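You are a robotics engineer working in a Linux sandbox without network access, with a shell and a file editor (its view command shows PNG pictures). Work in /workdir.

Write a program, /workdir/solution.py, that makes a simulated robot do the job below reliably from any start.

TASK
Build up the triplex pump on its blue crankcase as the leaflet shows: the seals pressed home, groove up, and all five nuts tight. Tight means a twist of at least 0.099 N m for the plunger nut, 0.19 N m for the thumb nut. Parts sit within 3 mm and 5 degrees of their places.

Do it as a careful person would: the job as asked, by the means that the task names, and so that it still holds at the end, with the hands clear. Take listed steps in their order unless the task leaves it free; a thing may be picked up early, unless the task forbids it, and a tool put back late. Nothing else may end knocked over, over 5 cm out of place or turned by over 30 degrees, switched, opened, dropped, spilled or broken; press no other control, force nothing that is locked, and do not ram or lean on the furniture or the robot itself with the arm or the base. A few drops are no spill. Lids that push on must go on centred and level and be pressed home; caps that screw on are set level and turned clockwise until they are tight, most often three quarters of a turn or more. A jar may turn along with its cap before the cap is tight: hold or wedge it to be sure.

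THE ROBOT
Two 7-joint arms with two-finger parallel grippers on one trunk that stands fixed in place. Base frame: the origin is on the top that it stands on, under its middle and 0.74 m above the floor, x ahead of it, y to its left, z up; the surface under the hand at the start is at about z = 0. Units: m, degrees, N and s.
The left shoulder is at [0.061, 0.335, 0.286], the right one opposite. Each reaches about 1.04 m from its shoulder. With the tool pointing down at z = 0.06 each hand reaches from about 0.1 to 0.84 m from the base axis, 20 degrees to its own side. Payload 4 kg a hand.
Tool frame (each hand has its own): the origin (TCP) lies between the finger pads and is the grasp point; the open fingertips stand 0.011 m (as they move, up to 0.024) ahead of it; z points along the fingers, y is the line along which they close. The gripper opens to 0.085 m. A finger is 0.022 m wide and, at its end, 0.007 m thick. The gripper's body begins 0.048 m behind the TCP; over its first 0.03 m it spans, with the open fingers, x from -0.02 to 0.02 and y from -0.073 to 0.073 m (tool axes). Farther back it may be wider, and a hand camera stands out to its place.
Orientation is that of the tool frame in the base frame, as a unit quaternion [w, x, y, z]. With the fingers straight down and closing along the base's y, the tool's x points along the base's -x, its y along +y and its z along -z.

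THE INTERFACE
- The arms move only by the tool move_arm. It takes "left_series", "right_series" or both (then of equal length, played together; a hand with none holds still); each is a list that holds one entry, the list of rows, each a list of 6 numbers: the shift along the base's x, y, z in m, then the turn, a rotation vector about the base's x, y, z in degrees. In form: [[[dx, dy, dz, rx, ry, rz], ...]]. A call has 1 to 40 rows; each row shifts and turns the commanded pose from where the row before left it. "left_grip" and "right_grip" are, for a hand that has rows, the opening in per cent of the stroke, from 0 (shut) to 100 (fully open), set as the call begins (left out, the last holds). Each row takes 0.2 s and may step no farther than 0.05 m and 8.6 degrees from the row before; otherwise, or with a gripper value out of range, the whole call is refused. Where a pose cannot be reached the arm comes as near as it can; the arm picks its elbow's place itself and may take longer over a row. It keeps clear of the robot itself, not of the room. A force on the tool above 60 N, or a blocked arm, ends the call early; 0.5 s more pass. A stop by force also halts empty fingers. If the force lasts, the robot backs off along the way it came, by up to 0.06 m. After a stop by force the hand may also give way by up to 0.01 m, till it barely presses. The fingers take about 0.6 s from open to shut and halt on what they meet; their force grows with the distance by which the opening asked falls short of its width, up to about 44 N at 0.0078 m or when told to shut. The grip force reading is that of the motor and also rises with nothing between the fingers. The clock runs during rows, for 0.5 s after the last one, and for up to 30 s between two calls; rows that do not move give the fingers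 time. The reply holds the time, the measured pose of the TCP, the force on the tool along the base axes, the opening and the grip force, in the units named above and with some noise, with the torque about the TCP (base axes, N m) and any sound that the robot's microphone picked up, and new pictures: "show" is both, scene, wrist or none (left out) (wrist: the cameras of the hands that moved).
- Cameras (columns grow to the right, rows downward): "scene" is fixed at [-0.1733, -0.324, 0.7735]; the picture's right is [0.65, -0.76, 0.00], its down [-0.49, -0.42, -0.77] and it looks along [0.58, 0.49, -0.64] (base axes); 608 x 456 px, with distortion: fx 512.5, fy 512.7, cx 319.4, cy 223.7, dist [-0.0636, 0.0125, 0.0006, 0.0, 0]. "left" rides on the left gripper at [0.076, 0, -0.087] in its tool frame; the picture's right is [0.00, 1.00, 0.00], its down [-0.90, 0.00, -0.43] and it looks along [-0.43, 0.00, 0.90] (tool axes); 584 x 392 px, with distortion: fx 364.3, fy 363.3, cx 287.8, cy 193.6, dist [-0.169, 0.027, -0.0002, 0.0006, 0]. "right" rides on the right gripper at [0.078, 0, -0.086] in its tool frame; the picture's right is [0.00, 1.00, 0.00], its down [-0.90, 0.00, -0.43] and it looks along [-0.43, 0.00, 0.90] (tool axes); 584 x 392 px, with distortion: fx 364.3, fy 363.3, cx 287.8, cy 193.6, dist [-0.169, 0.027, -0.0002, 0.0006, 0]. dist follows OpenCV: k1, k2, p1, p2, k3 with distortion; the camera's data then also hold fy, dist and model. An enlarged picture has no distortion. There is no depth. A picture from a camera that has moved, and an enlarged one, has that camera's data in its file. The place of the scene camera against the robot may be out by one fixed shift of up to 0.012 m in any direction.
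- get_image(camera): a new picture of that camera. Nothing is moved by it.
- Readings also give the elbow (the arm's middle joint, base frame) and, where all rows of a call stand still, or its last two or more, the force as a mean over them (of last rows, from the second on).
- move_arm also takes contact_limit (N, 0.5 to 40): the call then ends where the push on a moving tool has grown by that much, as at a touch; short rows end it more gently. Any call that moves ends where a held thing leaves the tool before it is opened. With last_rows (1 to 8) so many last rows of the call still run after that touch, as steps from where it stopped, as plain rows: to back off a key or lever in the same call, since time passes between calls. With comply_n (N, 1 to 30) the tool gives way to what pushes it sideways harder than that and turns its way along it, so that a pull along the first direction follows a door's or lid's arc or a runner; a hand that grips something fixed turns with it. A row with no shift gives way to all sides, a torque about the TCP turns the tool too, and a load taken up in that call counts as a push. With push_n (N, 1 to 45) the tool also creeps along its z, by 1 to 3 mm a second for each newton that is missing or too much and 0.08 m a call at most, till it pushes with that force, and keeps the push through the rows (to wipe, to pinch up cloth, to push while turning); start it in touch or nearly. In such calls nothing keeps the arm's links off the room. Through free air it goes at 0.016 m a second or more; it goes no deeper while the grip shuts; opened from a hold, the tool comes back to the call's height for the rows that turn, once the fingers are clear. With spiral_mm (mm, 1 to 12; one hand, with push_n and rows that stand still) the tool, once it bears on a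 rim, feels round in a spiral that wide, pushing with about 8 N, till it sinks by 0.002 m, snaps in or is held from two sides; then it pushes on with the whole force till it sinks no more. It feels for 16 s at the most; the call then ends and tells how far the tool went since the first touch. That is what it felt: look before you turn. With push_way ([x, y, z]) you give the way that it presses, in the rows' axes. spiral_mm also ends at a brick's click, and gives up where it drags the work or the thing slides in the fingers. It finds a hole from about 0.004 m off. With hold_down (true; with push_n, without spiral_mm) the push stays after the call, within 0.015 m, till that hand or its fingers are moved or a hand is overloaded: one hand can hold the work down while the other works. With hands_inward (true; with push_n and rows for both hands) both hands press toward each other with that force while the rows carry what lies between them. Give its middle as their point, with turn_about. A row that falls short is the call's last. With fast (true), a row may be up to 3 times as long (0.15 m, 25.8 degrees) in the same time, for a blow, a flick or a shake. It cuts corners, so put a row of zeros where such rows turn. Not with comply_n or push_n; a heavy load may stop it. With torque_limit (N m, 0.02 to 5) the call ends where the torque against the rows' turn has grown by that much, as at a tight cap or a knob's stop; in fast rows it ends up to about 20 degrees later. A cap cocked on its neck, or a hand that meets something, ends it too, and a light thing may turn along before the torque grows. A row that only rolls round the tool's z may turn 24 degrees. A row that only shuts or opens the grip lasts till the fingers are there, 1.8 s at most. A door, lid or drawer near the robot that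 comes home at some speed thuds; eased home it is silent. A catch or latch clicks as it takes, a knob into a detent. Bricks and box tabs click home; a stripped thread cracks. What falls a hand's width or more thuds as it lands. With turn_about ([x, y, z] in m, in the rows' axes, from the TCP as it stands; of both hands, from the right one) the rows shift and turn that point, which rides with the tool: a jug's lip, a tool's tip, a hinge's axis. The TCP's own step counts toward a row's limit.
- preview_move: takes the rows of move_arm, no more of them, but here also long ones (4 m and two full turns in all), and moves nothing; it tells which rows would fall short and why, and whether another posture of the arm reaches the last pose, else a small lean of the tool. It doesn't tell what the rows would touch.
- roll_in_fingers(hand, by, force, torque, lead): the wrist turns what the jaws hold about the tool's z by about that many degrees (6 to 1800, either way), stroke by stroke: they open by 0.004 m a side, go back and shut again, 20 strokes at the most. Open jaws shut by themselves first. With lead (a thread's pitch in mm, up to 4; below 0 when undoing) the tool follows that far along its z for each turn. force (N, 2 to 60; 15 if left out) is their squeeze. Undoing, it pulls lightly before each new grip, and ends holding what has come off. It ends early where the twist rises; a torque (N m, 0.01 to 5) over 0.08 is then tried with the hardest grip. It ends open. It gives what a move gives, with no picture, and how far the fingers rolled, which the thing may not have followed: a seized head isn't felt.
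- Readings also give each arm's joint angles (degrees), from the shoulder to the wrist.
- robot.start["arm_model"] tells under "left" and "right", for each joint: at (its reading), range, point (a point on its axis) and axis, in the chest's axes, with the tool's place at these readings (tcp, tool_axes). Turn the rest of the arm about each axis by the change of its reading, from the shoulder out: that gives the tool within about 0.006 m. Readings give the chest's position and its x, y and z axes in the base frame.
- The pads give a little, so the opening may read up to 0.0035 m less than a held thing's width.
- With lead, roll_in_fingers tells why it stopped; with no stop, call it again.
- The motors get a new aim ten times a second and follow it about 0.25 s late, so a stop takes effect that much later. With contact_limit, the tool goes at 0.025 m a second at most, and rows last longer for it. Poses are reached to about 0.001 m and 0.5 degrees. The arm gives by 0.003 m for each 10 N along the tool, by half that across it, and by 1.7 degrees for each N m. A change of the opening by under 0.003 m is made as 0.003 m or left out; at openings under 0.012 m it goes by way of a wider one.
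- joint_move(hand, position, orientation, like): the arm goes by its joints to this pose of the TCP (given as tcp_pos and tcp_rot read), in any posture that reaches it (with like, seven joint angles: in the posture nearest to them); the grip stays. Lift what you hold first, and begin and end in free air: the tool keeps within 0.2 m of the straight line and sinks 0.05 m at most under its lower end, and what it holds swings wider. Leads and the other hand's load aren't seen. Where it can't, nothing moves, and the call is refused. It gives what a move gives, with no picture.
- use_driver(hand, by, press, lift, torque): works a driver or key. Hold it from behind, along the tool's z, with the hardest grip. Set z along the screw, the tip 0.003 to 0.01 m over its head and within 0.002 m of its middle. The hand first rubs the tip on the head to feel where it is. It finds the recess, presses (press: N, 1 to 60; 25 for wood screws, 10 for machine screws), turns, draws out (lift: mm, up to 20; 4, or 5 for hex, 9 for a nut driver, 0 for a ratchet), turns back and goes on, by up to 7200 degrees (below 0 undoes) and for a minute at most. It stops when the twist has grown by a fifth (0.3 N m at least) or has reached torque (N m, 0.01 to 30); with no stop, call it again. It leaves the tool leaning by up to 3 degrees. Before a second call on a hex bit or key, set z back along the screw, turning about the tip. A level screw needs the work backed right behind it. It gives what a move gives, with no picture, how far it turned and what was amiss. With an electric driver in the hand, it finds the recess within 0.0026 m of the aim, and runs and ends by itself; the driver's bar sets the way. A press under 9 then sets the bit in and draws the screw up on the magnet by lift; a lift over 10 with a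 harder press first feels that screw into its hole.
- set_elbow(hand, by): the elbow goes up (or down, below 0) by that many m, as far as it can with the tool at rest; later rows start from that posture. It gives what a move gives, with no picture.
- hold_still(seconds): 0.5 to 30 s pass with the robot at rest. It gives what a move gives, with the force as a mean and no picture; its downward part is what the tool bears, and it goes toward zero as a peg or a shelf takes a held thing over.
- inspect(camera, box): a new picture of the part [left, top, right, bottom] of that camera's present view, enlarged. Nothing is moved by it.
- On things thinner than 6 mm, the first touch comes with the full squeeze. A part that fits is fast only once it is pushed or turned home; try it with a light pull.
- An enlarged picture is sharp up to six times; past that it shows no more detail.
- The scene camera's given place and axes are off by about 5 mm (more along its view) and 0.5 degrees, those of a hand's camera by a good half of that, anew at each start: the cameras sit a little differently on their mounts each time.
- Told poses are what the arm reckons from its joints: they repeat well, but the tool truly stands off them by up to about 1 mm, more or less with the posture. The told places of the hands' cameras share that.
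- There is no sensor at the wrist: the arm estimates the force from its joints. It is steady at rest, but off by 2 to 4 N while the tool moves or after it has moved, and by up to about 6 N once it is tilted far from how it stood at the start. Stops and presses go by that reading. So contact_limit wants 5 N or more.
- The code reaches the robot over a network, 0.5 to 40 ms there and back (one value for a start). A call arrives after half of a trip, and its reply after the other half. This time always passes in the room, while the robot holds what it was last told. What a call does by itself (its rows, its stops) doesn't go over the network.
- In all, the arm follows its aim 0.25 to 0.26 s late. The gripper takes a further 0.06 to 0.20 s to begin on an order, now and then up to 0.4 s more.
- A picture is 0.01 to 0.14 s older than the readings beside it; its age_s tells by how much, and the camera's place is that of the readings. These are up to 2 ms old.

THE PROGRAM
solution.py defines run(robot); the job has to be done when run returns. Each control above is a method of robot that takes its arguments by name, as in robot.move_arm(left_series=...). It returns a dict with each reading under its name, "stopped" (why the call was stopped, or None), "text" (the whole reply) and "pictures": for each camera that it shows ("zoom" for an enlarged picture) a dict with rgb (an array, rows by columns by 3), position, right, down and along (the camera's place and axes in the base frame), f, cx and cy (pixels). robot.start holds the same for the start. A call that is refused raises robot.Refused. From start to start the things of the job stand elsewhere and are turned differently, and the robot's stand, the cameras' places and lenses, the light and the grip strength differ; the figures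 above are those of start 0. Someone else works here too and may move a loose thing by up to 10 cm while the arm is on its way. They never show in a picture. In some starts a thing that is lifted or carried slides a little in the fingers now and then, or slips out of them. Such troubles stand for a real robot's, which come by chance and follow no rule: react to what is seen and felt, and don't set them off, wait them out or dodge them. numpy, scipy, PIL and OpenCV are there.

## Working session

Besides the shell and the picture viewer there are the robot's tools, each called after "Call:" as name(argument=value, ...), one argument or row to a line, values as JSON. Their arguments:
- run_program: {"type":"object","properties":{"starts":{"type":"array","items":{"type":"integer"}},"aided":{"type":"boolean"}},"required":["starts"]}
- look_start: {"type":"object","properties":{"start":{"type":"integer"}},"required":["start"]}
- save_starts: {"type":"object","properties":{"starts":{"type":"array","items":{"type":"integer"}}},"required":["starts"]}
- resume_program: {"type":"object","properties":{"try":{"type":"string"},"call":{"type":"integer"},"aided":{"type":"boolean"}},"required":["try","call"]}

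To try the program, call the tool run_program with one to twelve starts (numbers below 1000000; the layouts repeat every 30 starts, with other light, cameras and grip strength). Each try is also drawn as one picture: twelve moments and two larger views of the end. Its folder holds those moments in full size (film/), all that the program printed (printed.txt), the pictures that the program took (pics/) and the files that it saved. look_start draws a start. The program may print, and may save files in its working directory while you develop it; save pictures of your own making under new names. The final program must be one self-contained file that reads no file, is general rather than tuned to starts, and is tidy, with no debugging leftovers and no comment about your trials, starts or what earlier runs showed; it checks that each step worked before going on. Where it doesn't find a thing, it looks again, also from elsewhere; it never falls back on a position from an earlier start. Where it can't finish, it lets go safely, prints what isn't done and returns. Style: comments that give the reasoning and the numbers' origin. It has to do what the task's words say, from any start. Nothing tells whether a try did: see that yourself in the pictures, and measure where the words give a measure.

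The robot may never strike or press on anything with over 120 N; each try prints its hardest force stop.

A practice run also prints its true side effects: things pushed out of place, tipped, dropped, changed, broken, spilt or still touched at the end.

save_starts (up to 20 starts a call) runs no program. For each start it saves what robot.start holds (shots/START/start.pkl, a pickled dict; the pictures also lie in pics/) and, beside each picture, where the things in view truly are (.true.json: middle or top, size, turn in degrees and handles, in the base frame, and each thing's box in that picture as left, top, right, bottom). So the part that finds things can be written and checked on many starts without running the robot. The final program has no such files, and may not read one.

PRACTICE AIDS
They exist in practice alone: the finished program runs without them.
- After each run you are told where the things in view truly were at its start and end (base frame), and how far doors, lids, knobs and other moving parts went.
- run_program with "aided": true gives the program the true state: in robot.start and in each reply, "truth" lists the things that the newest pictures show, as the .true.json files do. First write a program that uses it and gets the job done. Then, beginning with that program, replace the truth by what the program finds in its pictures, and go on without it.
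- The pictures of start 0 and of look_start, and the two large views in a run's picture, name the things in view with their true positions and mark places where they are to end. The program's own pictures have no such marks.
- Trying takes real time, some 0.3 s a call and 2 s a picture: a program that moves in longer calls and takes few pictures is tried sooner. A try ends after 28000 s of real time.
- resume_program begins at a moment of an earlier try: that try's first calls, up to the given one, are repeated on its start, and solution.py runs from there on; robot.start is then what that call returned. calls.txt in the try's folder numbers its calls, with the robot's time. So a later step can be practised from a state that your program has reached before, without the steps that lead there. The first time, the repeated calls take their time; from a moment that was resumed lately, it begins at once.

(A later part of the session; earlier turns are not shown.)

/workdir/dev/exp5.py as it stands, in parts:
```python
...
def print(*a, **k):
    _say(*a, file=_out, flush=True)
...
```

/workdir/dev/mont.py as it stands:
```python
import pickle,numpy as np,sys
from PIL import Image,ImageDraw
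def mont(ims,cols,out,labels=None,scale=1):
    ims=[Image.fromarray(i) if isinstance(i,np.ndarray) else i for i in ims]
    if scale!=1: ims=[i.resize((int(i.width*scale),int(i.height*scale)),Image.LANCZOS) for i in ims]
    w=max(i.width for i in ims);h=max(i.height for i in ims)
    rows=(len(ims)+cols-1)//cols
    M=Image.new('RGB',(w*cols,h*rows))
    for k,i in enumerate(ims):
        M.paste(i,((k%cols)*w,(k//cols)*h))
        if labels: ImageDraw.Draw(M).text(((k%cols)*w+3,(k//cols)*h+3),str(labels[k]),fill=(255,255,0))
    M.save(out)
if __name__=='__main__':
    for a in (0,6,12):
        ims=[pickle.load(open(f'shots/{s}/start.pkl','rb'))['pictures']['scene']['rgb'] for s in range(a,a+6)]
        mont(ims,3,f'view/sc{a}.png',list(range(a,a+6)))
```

```bash
cd /workdir && sed -n 1290,1718p solution.py
```

```text
        """Views to four sides from high up. The hand stays on its bearing, which is known to be free."""
        arm.draw_in()
        home, views = arm.home(arm.p), []
        for turn in (-135, -45, 45, 135):
            arm.swing(Pose(home.p, home.yaw + turn))
            views.append(arm.look())
        return views

    def find_crankcase(self):
        """Finds it in the first pictures, or else by looking round, and gives the job to the nearer arm."""
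        case, score = rough_crankcase([View(picture) for picture in self.robot.start["pictures"].values()])
        if score < LIKELY_CASE:
            case, score = rough_crankcase(self.look_round(self.main) + self.look_round(self.spare))
        if score < LIKELY_CASE:
            raise Trouble("the crankcase is not found")
        self.set_case(case)
        self.main, self.spare = sorted((self.main, self.spare),
                                       key=lambda arm: np.linalg.norm(SHOULDERS[arm.side] - case.p))
        self.arm = self.main
        self.park(self.spare)
        for _ in range(3):
            if score >= LIKELY_CASE and self.measure_crankcase(case):
                return
            case, score = rough_crankcase(self.look_round(self.main))
        raise Trouble("the crankcase is not where it was seen")

    def measure_crankcase(self, rough):
        """Finds it anew from straight above, then from four sides to calibrate the camera. False
        if it is not there: a true fit has about three quarters of its outline on edges."""
        arm = self.arm
        ring = [Pose.viewing(rough.p + up(0.05), yaw, 0, 0.27) for yaw in range(0, 360, 5)]
        ring = [pose for pose in ring if in_reach(arm.side, pose) and in_reach(arm.side, pose.at_height(OVER_ALL))]
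        if not ring:
            return False
        arm.draw_in()
        ring.sort(key=lambda pose: posture(arm.side, pose)[6], reverse=arm.read("joint angles")[6] > 0)
        arm.swing(ring[0].at_height(OVER_ALL))
        views = [arm.look()]
        case, score = rough_crankcase(views)
        if score < LIKELY_CASE:
            return False
        self.set_case(case)
        for k in np.linspace(0, len(ring) - 1, 4).astype(int):
            if self.go(Pose.viewing(self.case.p + up(0.05), ring[k].yaw, 0, 0.27), STROKE, self.bench.fixed):
                views.append(arm.look())
        case, mount, share = calibrate(views, self.case, 0.02)
        if share < 0.5:
            return False
        self.set_case(case)
        arm.mount = mount
        for view in views:
            view.set_mount(mount)
            self.bench.observe(view)
        return True

    def survey(self):
        for place in self.case.to_base(SURVEY):
            view = self.view_of(place, OVER_ALL)
            if view:
                self.bench.observe(view)

    def examine(self, guess):
        """Takes a close look at what the hand is over. Returns the part that it is, or None."""
        arm, bench = self.arm, self.bench
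        view = arm.look()
        bench.observe(view)
        guess = next((part for part in bench.of_kind(guess.kind) if gap(guess, part.place) < 0.004), guess)
        part = identify(arm.look_closely(view, guess.centre, 0.1 if guess.kind is MANIFOLD else 0.04), guess)
        bench.remove(guess)
        if part:
            bench.add(part)
        else:
            bench.mistakes.append(guess)
        return part

    def search(self, kind, places, done, yaw=None):
        """Looks at one place after another, and closely at strays of a kind there, until `done()`."""
        for place in places:
            view = self.view_of(place, OVER_ALL, yaw)
            if view is None:
                continue
            strays = self.bench.strays(view, self.bench.observe(view), kind)
            for stray in [stray for stray in strays if gap(stray, place) < 0.2][:3]:
                if not done() and self.view_of(stray.place + up(kind.radius), CLOSE_Z):
                    self.examine(stray)
            if done():
                return

    def find_again(self, kind, count, place, yaw):
        """Looks round a place for all `count` loose parts of a kind. If then none can be gripped,
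        it looks at the whole bench, from a new side: that also shows more of the room round them."""
        def all_known():
            return sum(part.score > SURE_PART for part in self.bench.of_kind(kind)) >= count

        def one_to_grip():
            return any(self.choices(arm, self.bench.of_kind(kind)) for arm in (self.main, self.spare))

        self.search(kind, [place], all_known)
        if not one_to_grip():
            places = [part.place for part in self.bench.of_kind(kind) if part.score > SURE_PART]
            places += sorted(self.case.to_base(SURVEY), key=lambda spot: np.linalg.norm(spot - place))
            self.search(kind, places, one_to_grip, yaw)

    def choices(self, arm, parts):
        """Ways for an arm to grip any of these parts, the best first."""
        options = [(cost + 3 * (1 - self.bench.credit(part)), part, pose) for part in parts
                   for cost, pose in grips(arm.side, part, self.bench.obstacles(part))]
        return [option[1:] for option in sorted(options, key=lambda option: option[0])]

    def approach(self, kind):
        """Brings the open hand over a loose part of that kind; returns the part and the pose to grip it in."""
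        for arm in (self.main, self.spare):
            choices = self.choices(arm, self.bench.of_kind(kind))
            if choices:
                self.change_to(arm)
            for part, pose in choices[:30]:
                if self.go(hover_pose(pose), open_width(kind)):
                    return part, pose
        raise Trouble(f"no {kind.name} is found where it can be gripped")

    def pick(self, kind):
        """Grips and lifts a loose part of that kind. Where the close look shows it otherwise than
        was thought, the grip is planned anew."""
        for _ in range(4):
            guess, planned = self.approach(kind)
            part = self.examine(guess)
            if part is None:
                raise Trouble(f"the {kind.name} is not where it was seen")
            turn = wrap(part.yaw - planned.yaw, 180) if kind is MANIFOLD or part.tip == LYING else 0.0
            room, pose = placed_grip(self.arm.side, part, planned.yaw + turn, planned.lean, self.bench.obstacles(part))
            as_planned = part.tip == guess.tip and Hold.of(part, pose).relays() <= Hold.of(guess, planned).relays()
            if room > 0.002 and as_planned:
                self.grip(part, pose)
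                self.back_off()
                return
        raise Trouble(f"the {kind.name} lies where it cannot be gripped")

    def grip(self, part, pose):
        arm = self.arm
        if not arm.sink(pose, 10, 0.005) and arm.p[2] > pose.p[2] + 0.002:
            raise Trouble(f"the fingers met something on their way to the {part.kind.name}")
        arm.set_jaws(0.0)
        self.bench.remove(part)
        self.hold = Hold.of(part, Pose.nearest_to(arm.p, arm.R))
        if not self.holding():
            raise Trouble(f"the fingers did not close on the {part.kind.name}")

    def back_off(self):
        """Leaves the bench the way the hand came; straight up, a shoulder may be in the way."""
        self.arm.follow(straight(self.arm.pose, hover_pose(self.arm.pose), 0.018))

    def holding(self):
        return self.hold is not None and abs(self.arm.read("width") - 2 * self.hold.kind.radius) < 0.0025

    def measure_hold(self):
        """A part may have slid in the fingers since it was gripped."""
        hold, arm = self.hold, self.arm
        if not self.holding():
            raise Trouble(f"the {hold.kind.name} slipped from the fingers")
        close = arm.look_closely(arm.look(), arm.p + arm.R @ hold.centre, 0.1 if hold.kind is MANIFOLD else 0.03)
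        seen, share = hold.measured(close, arm)
        if share > 0.3:
            self.hold = seen

    def free_spots(self, kind):
        """Places before the trunk in the reach of both arms concerned: near and roomy ones first."""
        points, places = self.bench.obstacles(), self.case.to_base(slab((-0.6, 0.6), (-0.3, 0.33), (0, 0), 0.03))
        main, other = (np.linalg.norm((places - SHOULDERS[arm.side])[:, :2], axis=1) for arm in (self.main, self.arm))
        size = STUD_XS[1] + EAR_RADIUS if kind is MANIFOLD else kind.radius
        room = cKDTree(points[points[:, 2] < 0.15, :2]).query(places[:, :2])[0] - size
        cost = np.linalg.norm(places - self.arm.p, axis=1) - 8 * np.minimum(room, 0.05)
        usable = (0.28 < main) & (main < 0.67) & (other < 0.7) & (room > 0.015) & (places[:, 0] > 0.12)
        return places[usable][np.argsort(cost[usable])]

    def ways_to_set_down(self):
        """The part as it would rest, and the pose that leaves it so: first wherever the main arm
        then has a grip on it that is a step ahead, and last where it has none."""
        arm, hold, points, poorer = self.arm, self.hold, self.bench.obstacles(), []
        lean, tip = hold.setting_down()
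        for place in self.free_spots(hold.kind):
            for yaw in arm.pose.yaw + np.array(sorted(range(-160, 181, 20), key=abs)):
                part = Part(hold.kind, place, yaw + 180 * (tip < 0), abs(tip))
                pose = hold.pose_for(part.centre, yaw, lean)
                pose = pose.moved(up(max(0.0, -corner_height(pose, hold.kind))))
                if room_to_grip(arm.side, part, pose, points) > 0.012 and clearance(pose, hold.boxes(), points) > 0.012:
                    regrips = grips(self.main.side, part, points)
                    relays = min((Hold.of(part, grip).relays() for _, grip in regrips), default=9)
                    if relays <= part.tip // 90:
                        yield part, pose
                        break
                    poorer.append((relays, part, pose))
                    if part.tip != LYING and hold.kind is not MANIFOLD:
                        break
        yield from (way[1:] for way in sorted(poorer, key=lambda way: way[0]))

    def set_aside(self):
        """Sets the part in the hand down on a free spot of the bench, by touch."""
        arm = self.arm
        for part, pose in islice(self.ways_to_set_down(), 20):
            if self.go(pose.moved(up(0.04))):
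                break
        else:
            raise Trouble(f"there is no room to set the {self.hold.kind.name} down")
        arm.follow(straight(arm.pose, pose.moved(up(0.015)), 0.01))
        arm.sink(pose.moved(up(-0.012)), 6, 0.0015)
        self.let_go()
        self.bench.add(part)
        arm.rise(arm.p[2] + 0.05, step=0.02)

    def let_go(self):
        kind, self.hold = self.hold.kind, None
        self.arm.set_jaws(open_width(kind))


# ---------------------------------------------------------------------------------------------
# The job

# Where each part's foot belongs, in the crankcase frame and in the leaflet's order.
Seat = namedtuple("Seat", "kind x z")
SEATS = [Seat(kind, x, z) for kind, xs, z in (
    (PLUNGER, ROD_XS, DECK_Z),
    (PLUNGER_NUT, ROD_XS, DECK_Z + PLUNGER.height),
    (RING, ROD_XS, DECK_Z),
    (SEAL, ROD_XS, DECK_Z + RING.height),
    (MANIFOLD, [0.0], BOSS_Z),
    (THUMB_NUT, STUD_XS, BOSS_Z + EAR_TOP)) for x in xs]

# A nut meets its thread `travel` above its seat. `twist` is well above what the task asks for;
# `least` leaves a tenth to spare, for pads that slide round the nut before they get that far.
Thread = namedtuple("Thread", "travel twist least")
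THREADS = {PLUNGER_NUT: Thread(0.007, 0.18, 0.11), THUMB_NUT: Thread(0.0078, 0.30, 0.21)}

CARRY_Z = STUD_TOP + 0.012        # height of a part's foot when it arrives over its seat
LEAD_IN = 12                      # N: enough for the chamfers to lead a part onto its rod
# Touch and pictures each tell a height to about 1 mm.
ON_ROD_END = 0.002                # a nut that bears on the rod's end is 3 mm higher than on the thread
ON_EDGE = 0.006                   # any other part that is caught on an edge is 9 mm too high at least
SEATED = 0.0035                   # the task allows 3 mm, and pictures show a part about 1 mm too high


class Job(Worker):
    def begin(self):
        self.find_crankcase()
        # With the camera looking along the row the jaws close across it, where there is room.
        self.along, self.across = (self.easier_yaw(self.case.yaw + turn) for turn in (0, 90))
        self.go(Pose(self.case.p + up(LOOK_Z), self.along), STROKE, self.bench.fixed)
        self.case = refit_crankcase(self.arm.look(), self.case)
        self.survey()

    def easier_yaw(self, yaw):
        """Of a yaw and its opposite, the one with the wrist nearer the middle of its range."""
        over = self.case.p + up(LOOK_Z)
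        return min((yaw, yaw + 180), key=lambda way: abs(posture(self.main.side, Pose(over, way))[6]))

    def part_at(self, seat, high=0.0):
        return Part(seat.kind, self.case.to_base([seat.x, 0, seat.z + high]), self.along)

    def pose_at(self, seat, high):
        """The pose that has the part in the hand so high above its seat."""
        lean = 0.0 if seat.kind in THREADS else self.hold.lean
        return self.hold.pose_for(self.part_at(seat, high).centre, self.along, lean)

    def height_held(self, seat):
        return self.hold.to_base(up(0), self.arm)[2] - seat.z

    def height_seen(self, seat):
        """How far above its seat a slanting look shows the part on its rod, or None if it is not
        there. The picture gives a line of sight to the part; it is where that meets the rod."""
        play = (STUD_TOP if seat.kind in (MANIFOLD, THUMB_NUT) else ROD_TOP + 0.003) - seat.z
        middle = self.part_at(seat, play / 2).centre
        view = self.view_of(middle, middle[2] + 0.09, self.across, 45)
        if view is None:
            raise Trouble("there is no way to the crankcase")
        close = self.arm.look_closely(view, middle, 0.1 if seat.kind is MANIFOLD else 0.045)
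        part = self.part_at(seat).moved(refit_crankcase(view, self.case).p - self.case.p)
        guesses = [part.moved(up(high)) for high in np.arange(0.0, play + 0.001, 0.002)]
        screens = [other for other in self.bench.built if other.kind in (PLUNGER, PLUNGER_NUT)]
        fit = locate(close, guesses, grid(0.0005, 0.001, 0.001, 0.001), screens)
        sight, home = fit.part.centre - view.eye, part.centre - view.eye
        off = sight * (home[:2] @ sight[:2]) / (sight[:2] @ sight[:2]) - home
        return off[2] if fit.share > 0.35 and np.hypot(*off[:2]) < 0.0025 else None

    def fetch(self, seat):
        """Brings a part over its seat, upright and in the working arm's fingers."""
        for _ in range(8):
            self.pick(seat.kind)
            if self.arm is self.main and not self.hold.relays():
                if not self.go(self.pose_at(seat, CARRY_Z - seat.z)):
                    raise Trouble("there is no way to the crankcase")
                self.measure_hold()
                if not self.hold.relays():
                    return
            self.set_aside()
        raise Trouble(f"the {seat.kind.name} cannot be got upright in the fingers")

    def lower(self, seat):
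        """Lowers the part by touch. Where it bears on an edge, the hand feels round for the way in."""
        arm, below = self.arm, self.pose_at(seat, -0.012)
        highest = THREADS[seat.kind].travel + ON_ROD_END if seat.kind in THREADS else ON_EDGE
        for spiral in (False, True, True):
            if spiral:
                arm.follow([arm.pose] * 2, push_n=8, spiral_mm=4)
                arm.resume()
                below = arm.pose.at_height(below.p[2])
            arm.sink(below, LEAD_IN, 0.0025)
            if self.holding() and self.height_held(seat) < highest:
                return
        raise Trouble(f"the {seat.kind.name} does not go down onto its seat")

    def press(self):
        """Presses a seal down till it is heard to snap home; push fits take 30 N at the most. Should
        it slide in the fingers instead, they close round the plunger and press on its lips."""
        arm = self.arm
        for force in (24, 36):
            if "snap" not in arm.heard:
                arm.sink(arm.pose.moved(up(-0.02)), force, 0.0015)
        self.let_go()
        if "snap" not in arm.heard:
            arm.rise(arm.p[2] + 0.018, step=0.01)
            arm.set_jaws(2 * PLUNGER.radius + 0.0015)
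            arm.sink(arm.pose.moved(up(-0.03)), 36, 0.0015)
        if "snap" not in arm.heard:
            raise Trouble("the seal does not snap home")

    def screw(self, seat, high):
        """Runs a nut down from that height, two turns at a time with the hand set true again
        between them. It is tight once the twist has risen, and then again with next to no turn;
        or three times, where the pads creep round it."""
        arm, thread, rises = self.arm, THREADS[seat.kind], 0
        for _ in range(14):
            arm.follow(straight(arm.pose, grip_pose(self.part_at(seat, max(high, 0.0)), arm.pose.yaw, 0)))
            twist = float(np.interp(high / PITCH, (-3, -1), (thread.least, thread.twist)))
            arm.take(self.robot.roll_in_fingers(hand=arm.side, by=720 if high > 0 and not rises else 240,
                                                force=30, torque=twist, lead=1000 * PITCH))
            arm.resume()
            why, rolled = arm.reply["stopped"] or "", arm.reply["fingers rolled"]
            if "nothing" in why:
                break
            high -= rolled / 360 * PITCH
            slipping = re.search(r"about ([\d.]+) N m", why)
            if "torque asked" in why or (slipping and float(slipping[1]) >= thread.least):
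                rises += 1
                if rises >= (2 if rolled < 45 else 3):
                    return
        raise Trouble(f"the {seat.kind.name} does not get tight")

    def put_on(self, seat, high):
        """Fits a part: a loose one, or the one that already sits so high on its rod."""
        if high is None:
            self.main.heard.clear()
            self.fetch(seat)
        else:
            part = self.part_at(seat, high)
            pose = grip_pose(part, self.along, 0)
            if not self.go(pose.at_height(max(LOOK_Z, pose.p[2] + 0.04)), open_width(seat.kind)):
                raise Trouble("there is no way to the crankcase")
            self.grip(part, pose)
        self.lower(seat)
        if seat.kind is SEAL:
            self.press()
        else:
            self.let_go()
        if seat.kind in THREADS:
            self.screw(seat, THREADS[seat.kind].travel if high is None else min(high, THREADS[seat.kind].travel))
        self.arm.rise(LOOK_Z, open_width(seat.kind), 0.025)

    def recover(self, seat, count, attempt):
        """Frees the hand, and finds out where the part has got to. Returns its height if it is on its rod."""
        arm, place = self.arm, self.arm.p * [1, 1, 0]
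        at_case = arm is self.main and np.linalg.norm(place - self.case.p) < 0.15
        if not self.holding():
            self.hold = None
            arm.set_jaws(open_width(seat.kind))
        if at_case:
            arm.rise(LOOK_Z + 0.02, step=0.02)
        elif arm.p[2] < 0.08:
            self.back_off()
        if self.way_to(arm.home(self.case.p), None, None) is None:
            self.unwind()                         # from so tight a spot no other way could be planned either
        if self.hold:
            self.set_aside()
        high = self.height_seen(seat) if at_case else None
        if high is None:
            self.find_again(seat.kind, count, place, self.along + 100 * attempt)
        return high

    def fit(self, seat, count):
        """Puts a part on its seat and sees that it is there; `count` of its kind are still loose."""
        high, trouble = None, None
        for attempt in range(12):
            try:
                if trouble:
                    trouble, high = None, self.recover(seat, count, attempt)
                self.put_on(seat, high)
                high = self.height_seen(seat)
                if high is None or high > SEATED:
                    raise Trouble(f"the {seat.kind.name} is not seen on its seat")
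                self.bench.build_on(self.part_at(seat))
                return
            except Trouble as error:
                print(f"Setback: {error}.")
                trouble = error
        raise trouble

    def finish(self):
        """Leaves the hand empty and clear. With no free spot for a part, it is lowered till it rests."""
        with suppress(Trouble):
            if self.holding():
                self.set_aside()
        with suppress(Trouble):
            if self.holding():
                self.arm.sink(self.arm.pose.at_height(0.0), 6, 0.003)
                self.let_go()
        with suppress(Trouble):
            self.arm.rise(OVER_ALL)


def run(robot):
    job, to_do = Job(robot), list(SEATS)
    try:
        job.begin()
        while to_do:
            job.bench.kinds = {seat.kind for seat in to_do}
            job.fit(to_do[0], sum(seat.kind is to_do[0].kind for seat in to_do))
            del to_do[0]
        print("The pump is built.")
    except (Trouble, robot.Refused) as trouble:
        print(f"Stopped: {trouble}. Not fitted: {', '.join(seat.kind.name for seat in to_do)}.")
    job.finish()
```

```bash
cd /workdir && grep -n "spiral" runs/032_start143/calls.txt | cut -c1-250; echo; head -3 runs/032_start143/calls.txt | cut -c1-250; for s in runs/032_*; do echo $s $(grep -c spiral $s/calls.txt) $(wc -l < $s/calls.txt); done
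```

```text
1 2.0 s move_arm
2 2.9 s move_arm
3 10.4 s joint_move
runs/032_start129 0 403
runs/032_start130 0 420
runs/032_start131 0 415
runs/032_start133 0 378
runs/032_start134 0 384
runs/032_start135 0 381
runs/032_start136 0 447
runs/032_start138 0 435
runs/032_start139 0 351
runs/032_start141 0 357
runs/032_start142 0 408
runs/032_start143 0 423
```

```bash
cd /workdir && sed -n 1,130p runs/032_start143/calls.txt | cut -c1-160 | paste - - - | column -t | cut -c1-200; ls runs/032_start143/pics | head -80 | tr '\n' ' '
```

```text
000_left.json 000_left.png 000_right.json 000_right.png 000_scene.json 000_scene.png 009_left.json 009_left.png 011_left.json 011_left.png 014_left.json 014_left.png 016_left.json 016_left.png 019_left.json 019_left.png 023_left.json 023_left.png 025_left.json 025_left.png 028_left.json 028_left.png 030_left.json 030_left.png 033_left.json 033_left.png 035_left.json 035_left.png 038_left.json 038_left.png 040_left.json 040_left.png 041_zoom.json 041_zoom.png 048_left.json 048_left.png 049_zoom.json 049_zoom.png 056_left.json 056_left.png 057_zoom.json 057_zoom.png 059_left.json 059_left.png 060_zoom.json 060_zoom.png 063_left.json 063_left.png 064_zoom.json 064_zoom.png 076_left.json 076_left.png 077_zoom.json 077_zoom.png 084_left.json 084_left.png 085_zoom.json 085_zoom.png 102_left.json 102_left.png 103_zoom.json 103_zoom.png 106_left.json 106_left.png 109_left.json 109_left.png 110_zoom.json 110_zoom.png 116_left.json 116_left.png 117_zoom.json 117_zoom.png 123_left.json 123_left.png 124_zoom.json 124_zoom.png 126_left.json 126_left.png 127_zoom.json 127_zoom.png bash: column: command not found
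```

```bash
cd /workdir && sed -n 76,130p runs/032_start143/calls.txt | cut -c1-160 | paste - - - ; cat mont.py | head -30
```

```text
76 165.1 s move_arm	77 166.7 s move_arm	78 167.6 s move_arm
79 168.7 s move_arm	80 172.7 s move_arm	81 172.7 s get_image
82 172.7 s inspect	83 176.5 s move_arm	84 176.5 s get_image
85 179.4 s set_elbow	86 184.8 s move_arm	87 184.8 s get_image
88 185.0 s inspect	89 189.7 s move_arm	90 190.8 s move_arm
91 192.1 s move_arm	92 195.0 s move_arm	93 195.0 s get_image
94 195.0 s inspect	95 203.5 s move_arm	96 204.6 s move_arm
97 205.7 s move_arm	98 210.1 s move_arm	99 210.1 s get_image
100 210.1 s inspect	101 213.3 s move_arm	102 213.3 s get_image
103 213.5 s inspect	104 217.0 s move_arm	105 217.0 s get_image
106 217.2 s inspect	107 221.7 s move_arm	108 222.8 s move_arm
109 224.1 s move_arm	110 227.0 s move_arm	111 228.2 s move_arm
112 229.9 s move_arm	113 230.8 s move_arm	114 231.9 s move_arm
115 236.1 s move_arm	116 236.1 s get_image	117 236.3 s inspect
118 240.7 s move_arm	119 241.8 s move_arm	120 243.2 s move_arm
121 245.9 s move_arm	122 245.9 s get_image	123 245.9 s inspect
124 254.5 s move_arm	125 255.4 s move_arm	126 256.7 s move_arm
127 261.1 s move_arm	128 261.1 s get_image	129 261.1 s inspect
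130 265.0 s move_arm		cat: mont.py: No such file or directory
```

```bash
cd /workdir && ls dev; sed -n 40,80p runs/032_start143/calls.txt | cut -c1-160 | paste - - - ; head -30 dev/mont.py
```

```text
base.py
data.py
e.py
edit.py
exp1.py
exp2.py
exp3.py
exp4.py
exp5.py
geo.py
harness.py
kin_test.py
mont.py
q.py
q2.py
q3.py
q4.py
replay.py
show.py
sum.py
t1.py
t10.py
t11.py
t12.py
t13.py
t14.py
t15.py
t16.py
t17.py
t18.py
t19.py
t2.py
t20.py
t21.py
t22.py
t23.py
t24.py
t25.py
t26.py
t27.py
t28.py
t29.py
t3.py
t30.py
t31.py
t32.py
t33.py
t34.py
t35.py
t36.py
t37.py
t38.py
t39.py
t4.py
t40.py
t41.py
t42.py
t43.py
t44.py
t45.py
t5.py
t6.py
t7.py
t8.py
t9.py
unused.py
40 88.5 s move_arm	41 89.4 s move_arm	42 90.7 s move_arm
43 95.2 s move_arm	44 95.3 s get_image	45 95.3 s inspect
46 98.7 s move_arm	47 98.7 s get_image	48 98.9 s inspect
49 102.1 s move_arm	50 102.1 s get_image	51 102.3 s inspect
52 106.8 s move_arm	53 107.9 s move_arm	54 109.2 s move_arm
55 112.2 s move_arm	56 113.3 s move_arm	57 117.0 s move_arm
58 117.9 s move_arm	59 119.0 s move_arm	60 121.8 s move_arm
61 121.8 s get_image	62 122.0 s inspect	63 126.5 s move_arm
64 127.6 s move_arm	65 128.9 s move_arm	66 134.0 s move_arm
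67 134.1 s get_image	68 134.1 s inspect	69 141.4 s move_arm
70 149.2 s move_arm	71 150.8 s move_arm	72 158.5 s move_arm
73 160.1 s move_arm	74 161.4 s move_arm	75 164.0 s move_arm
76 165.1 s move_arm	77 166.7 s move_arm	78 167.6 s move_arm
79 168.7 s move_arm	80 172.7 s move_arm	
import pickle,numpy as np,sys
from PIL import Image,ImageDraw
def mont(ims,cols,out,labels=None,scale=1):
    ims=[Image.fromarray(i) if isinstance(i,np.ndarray) else i for i in ims]
    if scale!=1: ims=[i.resize((int(i.width*scale),int(i.height*scale)),Image.LANCZOS) for i in ims]
    w=max(i.width for i in ims);h=max(i.height for i in ims)
    rows=(len(ims)+cols-1)//cols
    M=Image.new('RGB',(w*cols,h*rows))
    for k,i in enumerate(ims):
        M.paste(i,((k%cols)*w,(k//cols)*h))
        if labels: ImageDraw.Draw(M).text(((k%cols)*w+3,(k//cols)*h+3),str(labels[k]),fill=(255,255,0))
    M.save(out)
if __name__=='__main__':
    for a in (0,6,12):
        ims=[pickle.load(open(f'shots/{s}/start.pkl','rb'))['pictures']['scene']['rgb'] for s in range(a,a+6)]
        mont(ims,3,f'view/sc{a}.png',list(range(a,a+6)))
```

```bash
cd /workdir && python3 -c "
import sys; sys.path.insert(0,'dev')
from mont import mont
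from PIL import Image
import glob,json
names=['048_left','049_zoom','056_left','057_zoom','059_left','060_zoom','063_left','064_zoom','076_left','077_zoom','084_left','085_zoom']
ims=[Image.open(f'runs/032_start143/pics/{n}.png').convert('RGB') for n in names]
mont(ims,4,'view/s143.png',names,0.62)
for n in names:
    j=json.load(open(f'runs/032_start143/pics/{n}.json')); print(n,{k:j[k] for k in j if k in('t','time','position')})
"
```

```text
048_left {'position': [0.3607, 0.0538, 0.263]}
049_zoom {'position': [0.3607, 0.0538, 0.263]}
056_left {'position': [0.5084, 0.1301, 0.2406]}
057_zoom {'position': [0.5084, 0.1301, 0.2406]}
059_left {'position': [0.3243, 0.1719, 0.1851]}
060_zoom {'position': [0.3243, 0.1718, 0.1852]}
063_left {'position': [0.3721, 0.3076, 0.1706]}
064_zoom {'position': [0.372, 0.3077, 0.1705]}
076_left {'position': [0.3694, 0.5594, 0.1992]}
077_zoom {'position': [0.3695, 0.5594, 0.1993]}
084_left {'position': [0.3607, 0.0934, 0.2642]}
085_zoom {'position': [0.3607, 0.0935, 0.2642]}
```

View /workdir/view/s143.png

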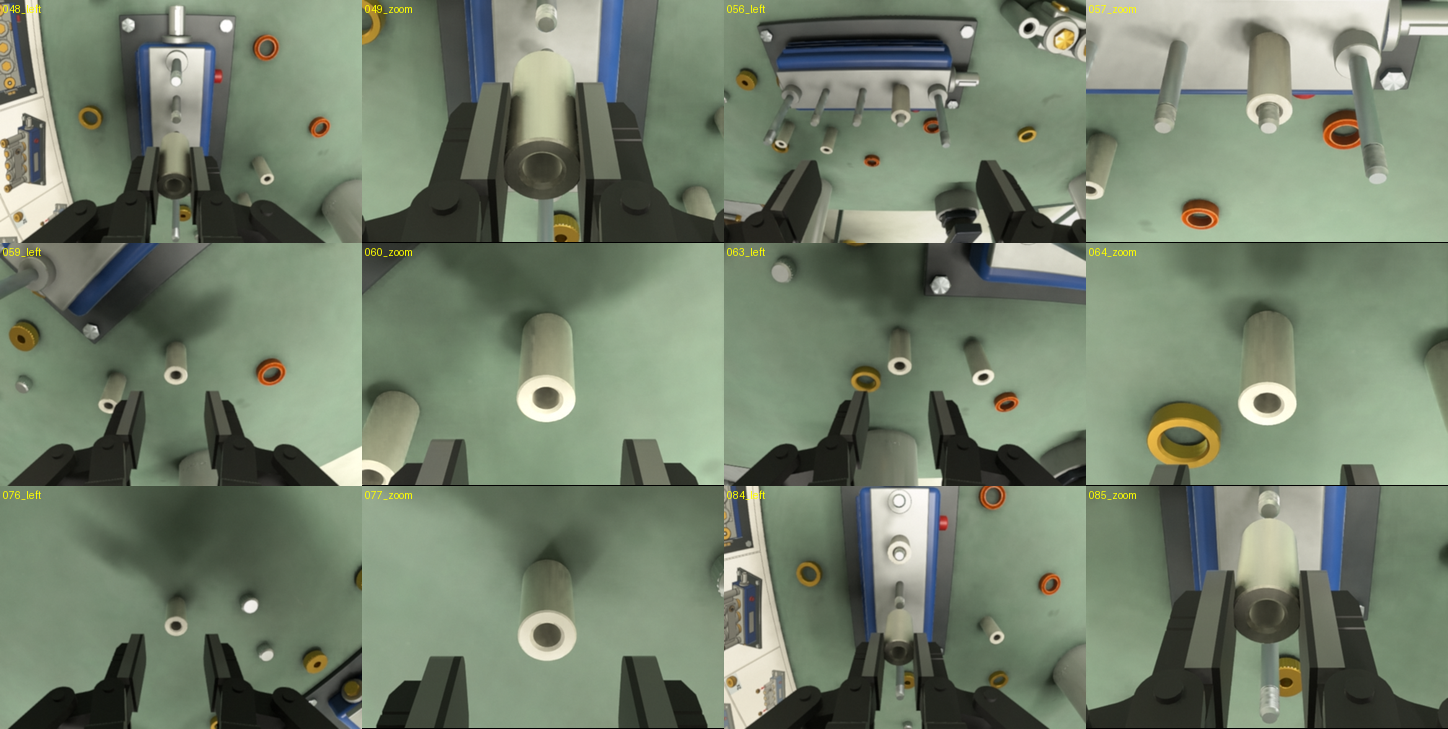

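```bash
cd /workdir && cat dev/replay.py | head -60; cat runs/032_start143/pics/085_zoom.json; echo; cat runs/032_start143/pics/084_left.json
```

```text
"""Feeds a logged run's replies to the current code; stops (raises End) at a given call."""
from data import *
import sol
class End(Exception): pass
class Fake:
    class Refused(Exception): pass
    def __init__(s,r,upto):
        s.r=r;s.k=0;s.upto=upto;s.files={(i,c):f for i,c,p,f in r.pics}
        s.start=dict(r.log[0][2]);s.start['pictures']={c:dict(p,rgb=np.array(Image.open(f'{r.d}/pics/000_{c}.png').convert('RGB'))) for c,p in s.start['pictures'].items()} if glob.glob(r.d+'/pics/000_*') else pickle.load(open(f"shots/{r.d.split('start')[1]}/start.pkl",'rb'))['pictures']
    def __getattr__(s,name):
        def call(**k):
            s.k+=1
            if s.k>s.upto or s.k>=len(s.r.log): raise End()
            n,a,o=s.r.log[s.k]
            if n!=name: print('DIVERGES at',s.k,n,name); raise End()
            o=dict(o);o['pictures']={c:dict(p,rgb=np.array(Image.open(s.files[s.k,c]).convert('RGB'))) for c,p in o['pictures'].items()}
            return o
        return call
def begun(name):
    r=Run(name);f=Fake(r,10**9);job=Job(f);job.begin();return job,r,f
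def plan_view(job,extra=(),out='view/a.png'):
    im=np.full((660,960,3),255,np.uint8);px=lambda p:(int((.9-p[1])*600),int((.9-p[0])*600))
    for p in job.bench.obstacles():
        if p[2]<.29: cv2.circle(im,px(p),1,(0,int(min(p[2],.25)*900),int(255-min(p[2],.25)*900)),-1)
    for e,c in zip(extra,((255,0,0),(255,170,170),(0,0,0))):
        for p in e: cv2.circle(im,px(p),3,c,-1)
    Image.fromarray(im).save(out)
{"position": [0.3607, 0.0935, 0.2642], "right": [-1.0, -0.0008, 0.0034], "down": [0.0007, 0.9021, 0.4315], "along": [-0.0034, 0.4315, -0.9021], "f": 793.2, "cx": 305.0, "cy": 41.5, "age_s": 0.132}
{"position": [0.3607, 0.0934, 0.2642], "right": [-1.0, -0.0008, 0.0035], "down": [0.0007, 0.9021, 0.4315], "along": [-0.0034, 0.4315, -0.9021], "f": 364.3, "cx": 287.8, "cy": 193.6, "fy": 363.3, "dist": [-0.169, 0.027, -0.0002, 0.0006, 0], "model": "radial", "age_s": 0.112}
```

```bash
cd /workdir && cat dev/exp5.py; cat build.sh; cat dev/harness.py
```

```text
# ---- development harness (not part of the final program)
import pickle as _pickle, time as _time, traceback as _tb
np.set_printoptions(precision=4, suppress=True, linewidth=200)
_run = run
_say = print; _out = open('debug.txt', 'w')
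def print(*a, **k):
    _say(*a, file=_out, flush=True)
class _Spy:
    def __init__(s, robot):
        s._r = robot; s.start = robot.start; s.Refused = robot.Refused; s.log = []; s.t = 0
        s.log.append(('start', {}, s._slim(robot.start)))
    def _slim(s, o):
        o = dict(o); o['pictures'] = {c: {k: v for k, v in p.items() if k != 'rgb'} for c, p in o.get('pictures', {}).items()}
        return o
    def __getattr__(s, name):
        def call(**k):
            t0 = _time.time()
            try: o = getattr(s._r, name)(**k)
            except s.Refused as e:
                print('   REFUSED', name, e); raise
            s.log.append((name, k, s._slim(o)))
            h = k.get('hand') or ('left' if 'left_series' in k else 'right')
            if h + '_tcp_pos' in o and name not in ('get_image', 'inspect'):
                ex = [x for x in o['text'].split('\n') if not x.startswith(('left', 'right', 'chest', 't:', 'stopped', 'truth'))]
                n = len(k[h + '_series'][0]) if name == 'move_arm' else ''
                print(f"   #{len(s.log)-1} {name[:5]} {h[0]}{n} t{o['t']} p{np.array(o[h+'_tcp_pos'])} F{np.array(o[h+'_contact_force'])} Tz{o[h+'_ft_torque'][2]} w{o[h+'_width']} q{np.round(o[h+'_joint angles']).astype(int)}", (o['stopped'] or '')[:110], *ex)
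            return o
        return call
def run(robot):
    spy = _Spy(robot); t0 = _time.time(); globals()['SPY'] = spy
    try: _run(spy)
    except Exception: print(_tb.format_exc()); _say(_tb.format_exc()[-300:])
    finally:
        _pickle.dump(spy.log, open('log.pkl', 'wb')); print('real', round(_time.time() - t0), 'from', _time.strftime('%H:%M:%S', _time.gmtime(t0)))

def _run(robot):
    Job.find_crankcase = lambda s: (s.set_case(Frame([0.36, 0.17, 0], 90)), s.measure_crankcase(s.case))
    job = Job(robot); job.begin()
    for seat in SEATS[:5]: job.bench.build_on(job.part_at(seat))
    job.bench.kinds = {s.kind for s in SEATS[5:]}
    print('known', [(p.place.round(3), round(p.score, 2)) for p in job.bench.of_kind(PLUNGER_NUT)])
    job.fit(SEATS[5], 1); job.finish(); _say('done')
#!/bin/bash
cd /workdir; cat src/[0-9]*.py > sol.py; cat sol.py $1 > solution.py; python3 -c "import ast;ast.parse(open('solution.py').read())"


# ---- development harness (not part of the final program)
import pickle as _pickle, time as _time, traceback as _tb
np.set_printoptions(precision=4, suppress=True, linewidth=200)
_run = run
_say = print; _out = open('debug.txt', 'w')
def print(*a, **k):
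    _say(*a, file=_out, flush=True)
class _Spy:
    def __init__(s, robot):
        s._r = robot; s.start = robot.start; s.Refused = robot.Refused; s.log = []; s.t = 0
        s.log.append(('start', {}, s._slim(robot.start)))
    def _slim(s, o):
        o = dict(o); o['pictures'] = {c: {k: v for k, v in p.items() if k != 'rgb'} for c, p in o.get('pictures', {}).items()}
        return o
    def __getattr__(s, name):
        def call(**k):
            t0 = _time.time()
            try: o = getattr(s._r, name)(**k)
            except s.Refused as e:
                print('   REFUSED', name, e); raise
            s.log.append((name, k, s._slim(o)))
            h = k.get('hand') or ('left' if 'left_series' in k else 'right')
            if h + '_tcp_pos' in o and name not in ('get_image', 'inspect'):
                ex = [x for x in o['text'].split('\n') if not x.startswith(('left', 'right', 'chest', 't:', 'stopped', 'truth'))]
                n = len(k[h + '_series'][0]) if name == 'move_arm' else ''
                print(f"   #{len(s.log)-1} {name[:5]} {h[0]}{n} t{o['t']} p{np.array(o[h+'_tcp_pos'])} F{np.array(o[h+'_contact_force'])} Tz{o[h+'_ft_torque'][2]} w{o[h+'_width']} q{np.round(o[h+'_joint angles']).astype(int)}", (o['stopped'] or '')[:110], *ex)
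            return o
        return call
def run(robot):
    spy = _Spy(robot); t0 = _time.time(); globals()['SPY'] = spy
    try: _run(spy)
    except Exception: print(_tb.format_exc()); _say(_tb.format_exc()[-300:])
    finally:
        _pickle.dump(spy.log, open('log.pkl', 'wb')); print('real', round(_time.time() - t0), 'from', _time.strftime('%H:%M:%S', _time.gmtime(t0)))
```

```bash
cd /workdir && cat > solution.py <<'E'
def run(robot):
    print(robot.start['text'][:900])
    a=robot.get_image(camera='left')
    robot.inspect(camera='left', box=[180,180,400,392])
    robot.get_image(camera='scene')
E
```

```text
(no output)
```

Call:
resume_program(
  try="032_start143",
  call=69,
)

```text
start 143: the program ran to its end; ended at 142 s after 3 calls; force stops 0; side effects: tp plunger2 is still touched; picture: runs/033_start143/film.png
truly, at the start (base frame, m): ceramic plunger middle [0.472, 0.234, 0.02], turned -31.0 degrees; brass ring middle [0.206, 0.343, 0.005], turned -112.0 degrees; ceramic plunger middle [0.244, 0.24, 0.02], turned -161.0 degrees; brass ring middle [0.24, -0.077, 0.005], turned -78.0 degrees; ceramic plunger middle [0.256, 0.308, 0.02], turned 54.0 degrees; brass ring middle [0.469, 0.17, 0.005], turned -74.0 degrees; pump manifold middle [0.423, -0.06, 0.028], turned -99.0 degrees; plunger nut middle [0.347, 0.451, 0.007], turned -15.0 degrees; plunger seal middle [0.546, -0.076, 0.005], turned -135.0 degrees; plunger nut middle [0.321, 0.394, 0.007], turned -69.0 degrees; plunger seal middle [0.166, 0.183, 0.005], turned -161.0 degrees; plunger nut middle [0.496, 0.489, 0.007], turned -76.0 degrees; plunger seal middle [0.261, 0.083, 0.005], turned 83.0 degrees; thumb nut middle [0.35, 0.335, 0.007], turned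 107.0 degrees; thumb nut middle [0.449, 0.372, 0.007], turned 4.0 degrees; leaflet middle [0.62, 0.202, 0.133], turned -93.0 degrees
truly, at the end (base frame, m): ceramic plunger middle [0.36, 0.13, 0.068], turned -91.0 degrees; brass ring middle [0.206, 0.343, 0.005], turned -112.0 degrees; ceramic plunger middle [0.244, 0.24, 0.02], turned -161.0 degrees; brass ring middle [0.24, -0.077, 0.005], turned -78.0 degrees; ceramic plunger middle [0.36, 0.17, 0.068], turned -75.0 degrees; brass ring middle [0.469, 0.17, 0.005], turned -74.0 degrees; pump manifold middle [0.423, -0.06, 0.028], turned -99.0 degrees; plunger nut middle [0.347, 0.451, 0.007], turned -15.0 degrees; plunger nut middle [0.321, 0.394, 0.007], turned -69.0 degrees; plunger seal middle [0.166, 0.183, 0.005], turned -161.0 degrees; plunger nut middle [0.496, 0.489, 0.007], turned -76.0 degrees; plunger seal middle [0.261, 0.083, 0.005], turned 83.0 degrees; thumb nut middle [0.35, 0.335, 0.007], turned 107.0 degrees; thumb nut middle [0.449, 0.372, 0.007], turned 4.0 degrees; leaflet middle [0.62, 0.202, 0.133], turned -93.0 degrees; safety catch middle [0.292, -0.248, 0.01], turned -90.0 degrees
t: 141.4
left_tcp_pos: [0.3603, 0.1691, 0.1055]
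left_tcp_rot: [-0.001, -0.707, 0.707, 0.001]
left_contact_force: [1.3, -0.4, 0.4]
left_ft_torque: [0.03, 0.2, -0.05]
left_width: 0.0172
left_finger_force: 30.8
left_joint angles: [40.3, 23.0, 16.0, 123.1, -10.9, 35.3, 73.5]
left_elbow: [0.1901, 0.227, 0.6729]
right_tcp_pos: [0.1823, 0.0716, 0.9854]
right_tcp_rot: [-0.472, 0.489, 0.363, 0.637]
right_contact_force: [0.3, 3.5, -0.2]
right_ft_torque: [0.25, -0.03, -0.08]
right_width: 0.0853
right_finger_force: 0.0
right_joint angles: [70.6, -15.1, -0.7, 62.3, -3.9, 28.0, 2.9]
right_elbow: [0.0289, -0.4351, 0.6918]
left joints allow a turn about the tool's z of: [190.0, -310.0]
chest position: [-0.0, 0.0, 0.2858]
chest axes: [[1.0, 0.0, 0.0], [0.0, 1.0, 0.0], [0.0, 0.0, 1.0]]
stopped in row 34 (left hand): the force on the tool changed by as much as was asked; the commanded pose now lies on the
```

```bash
cd /workdir && cp keep/final2.py solution.py && cmp solution.py sol.py && echo restored
```

```text
restored
```

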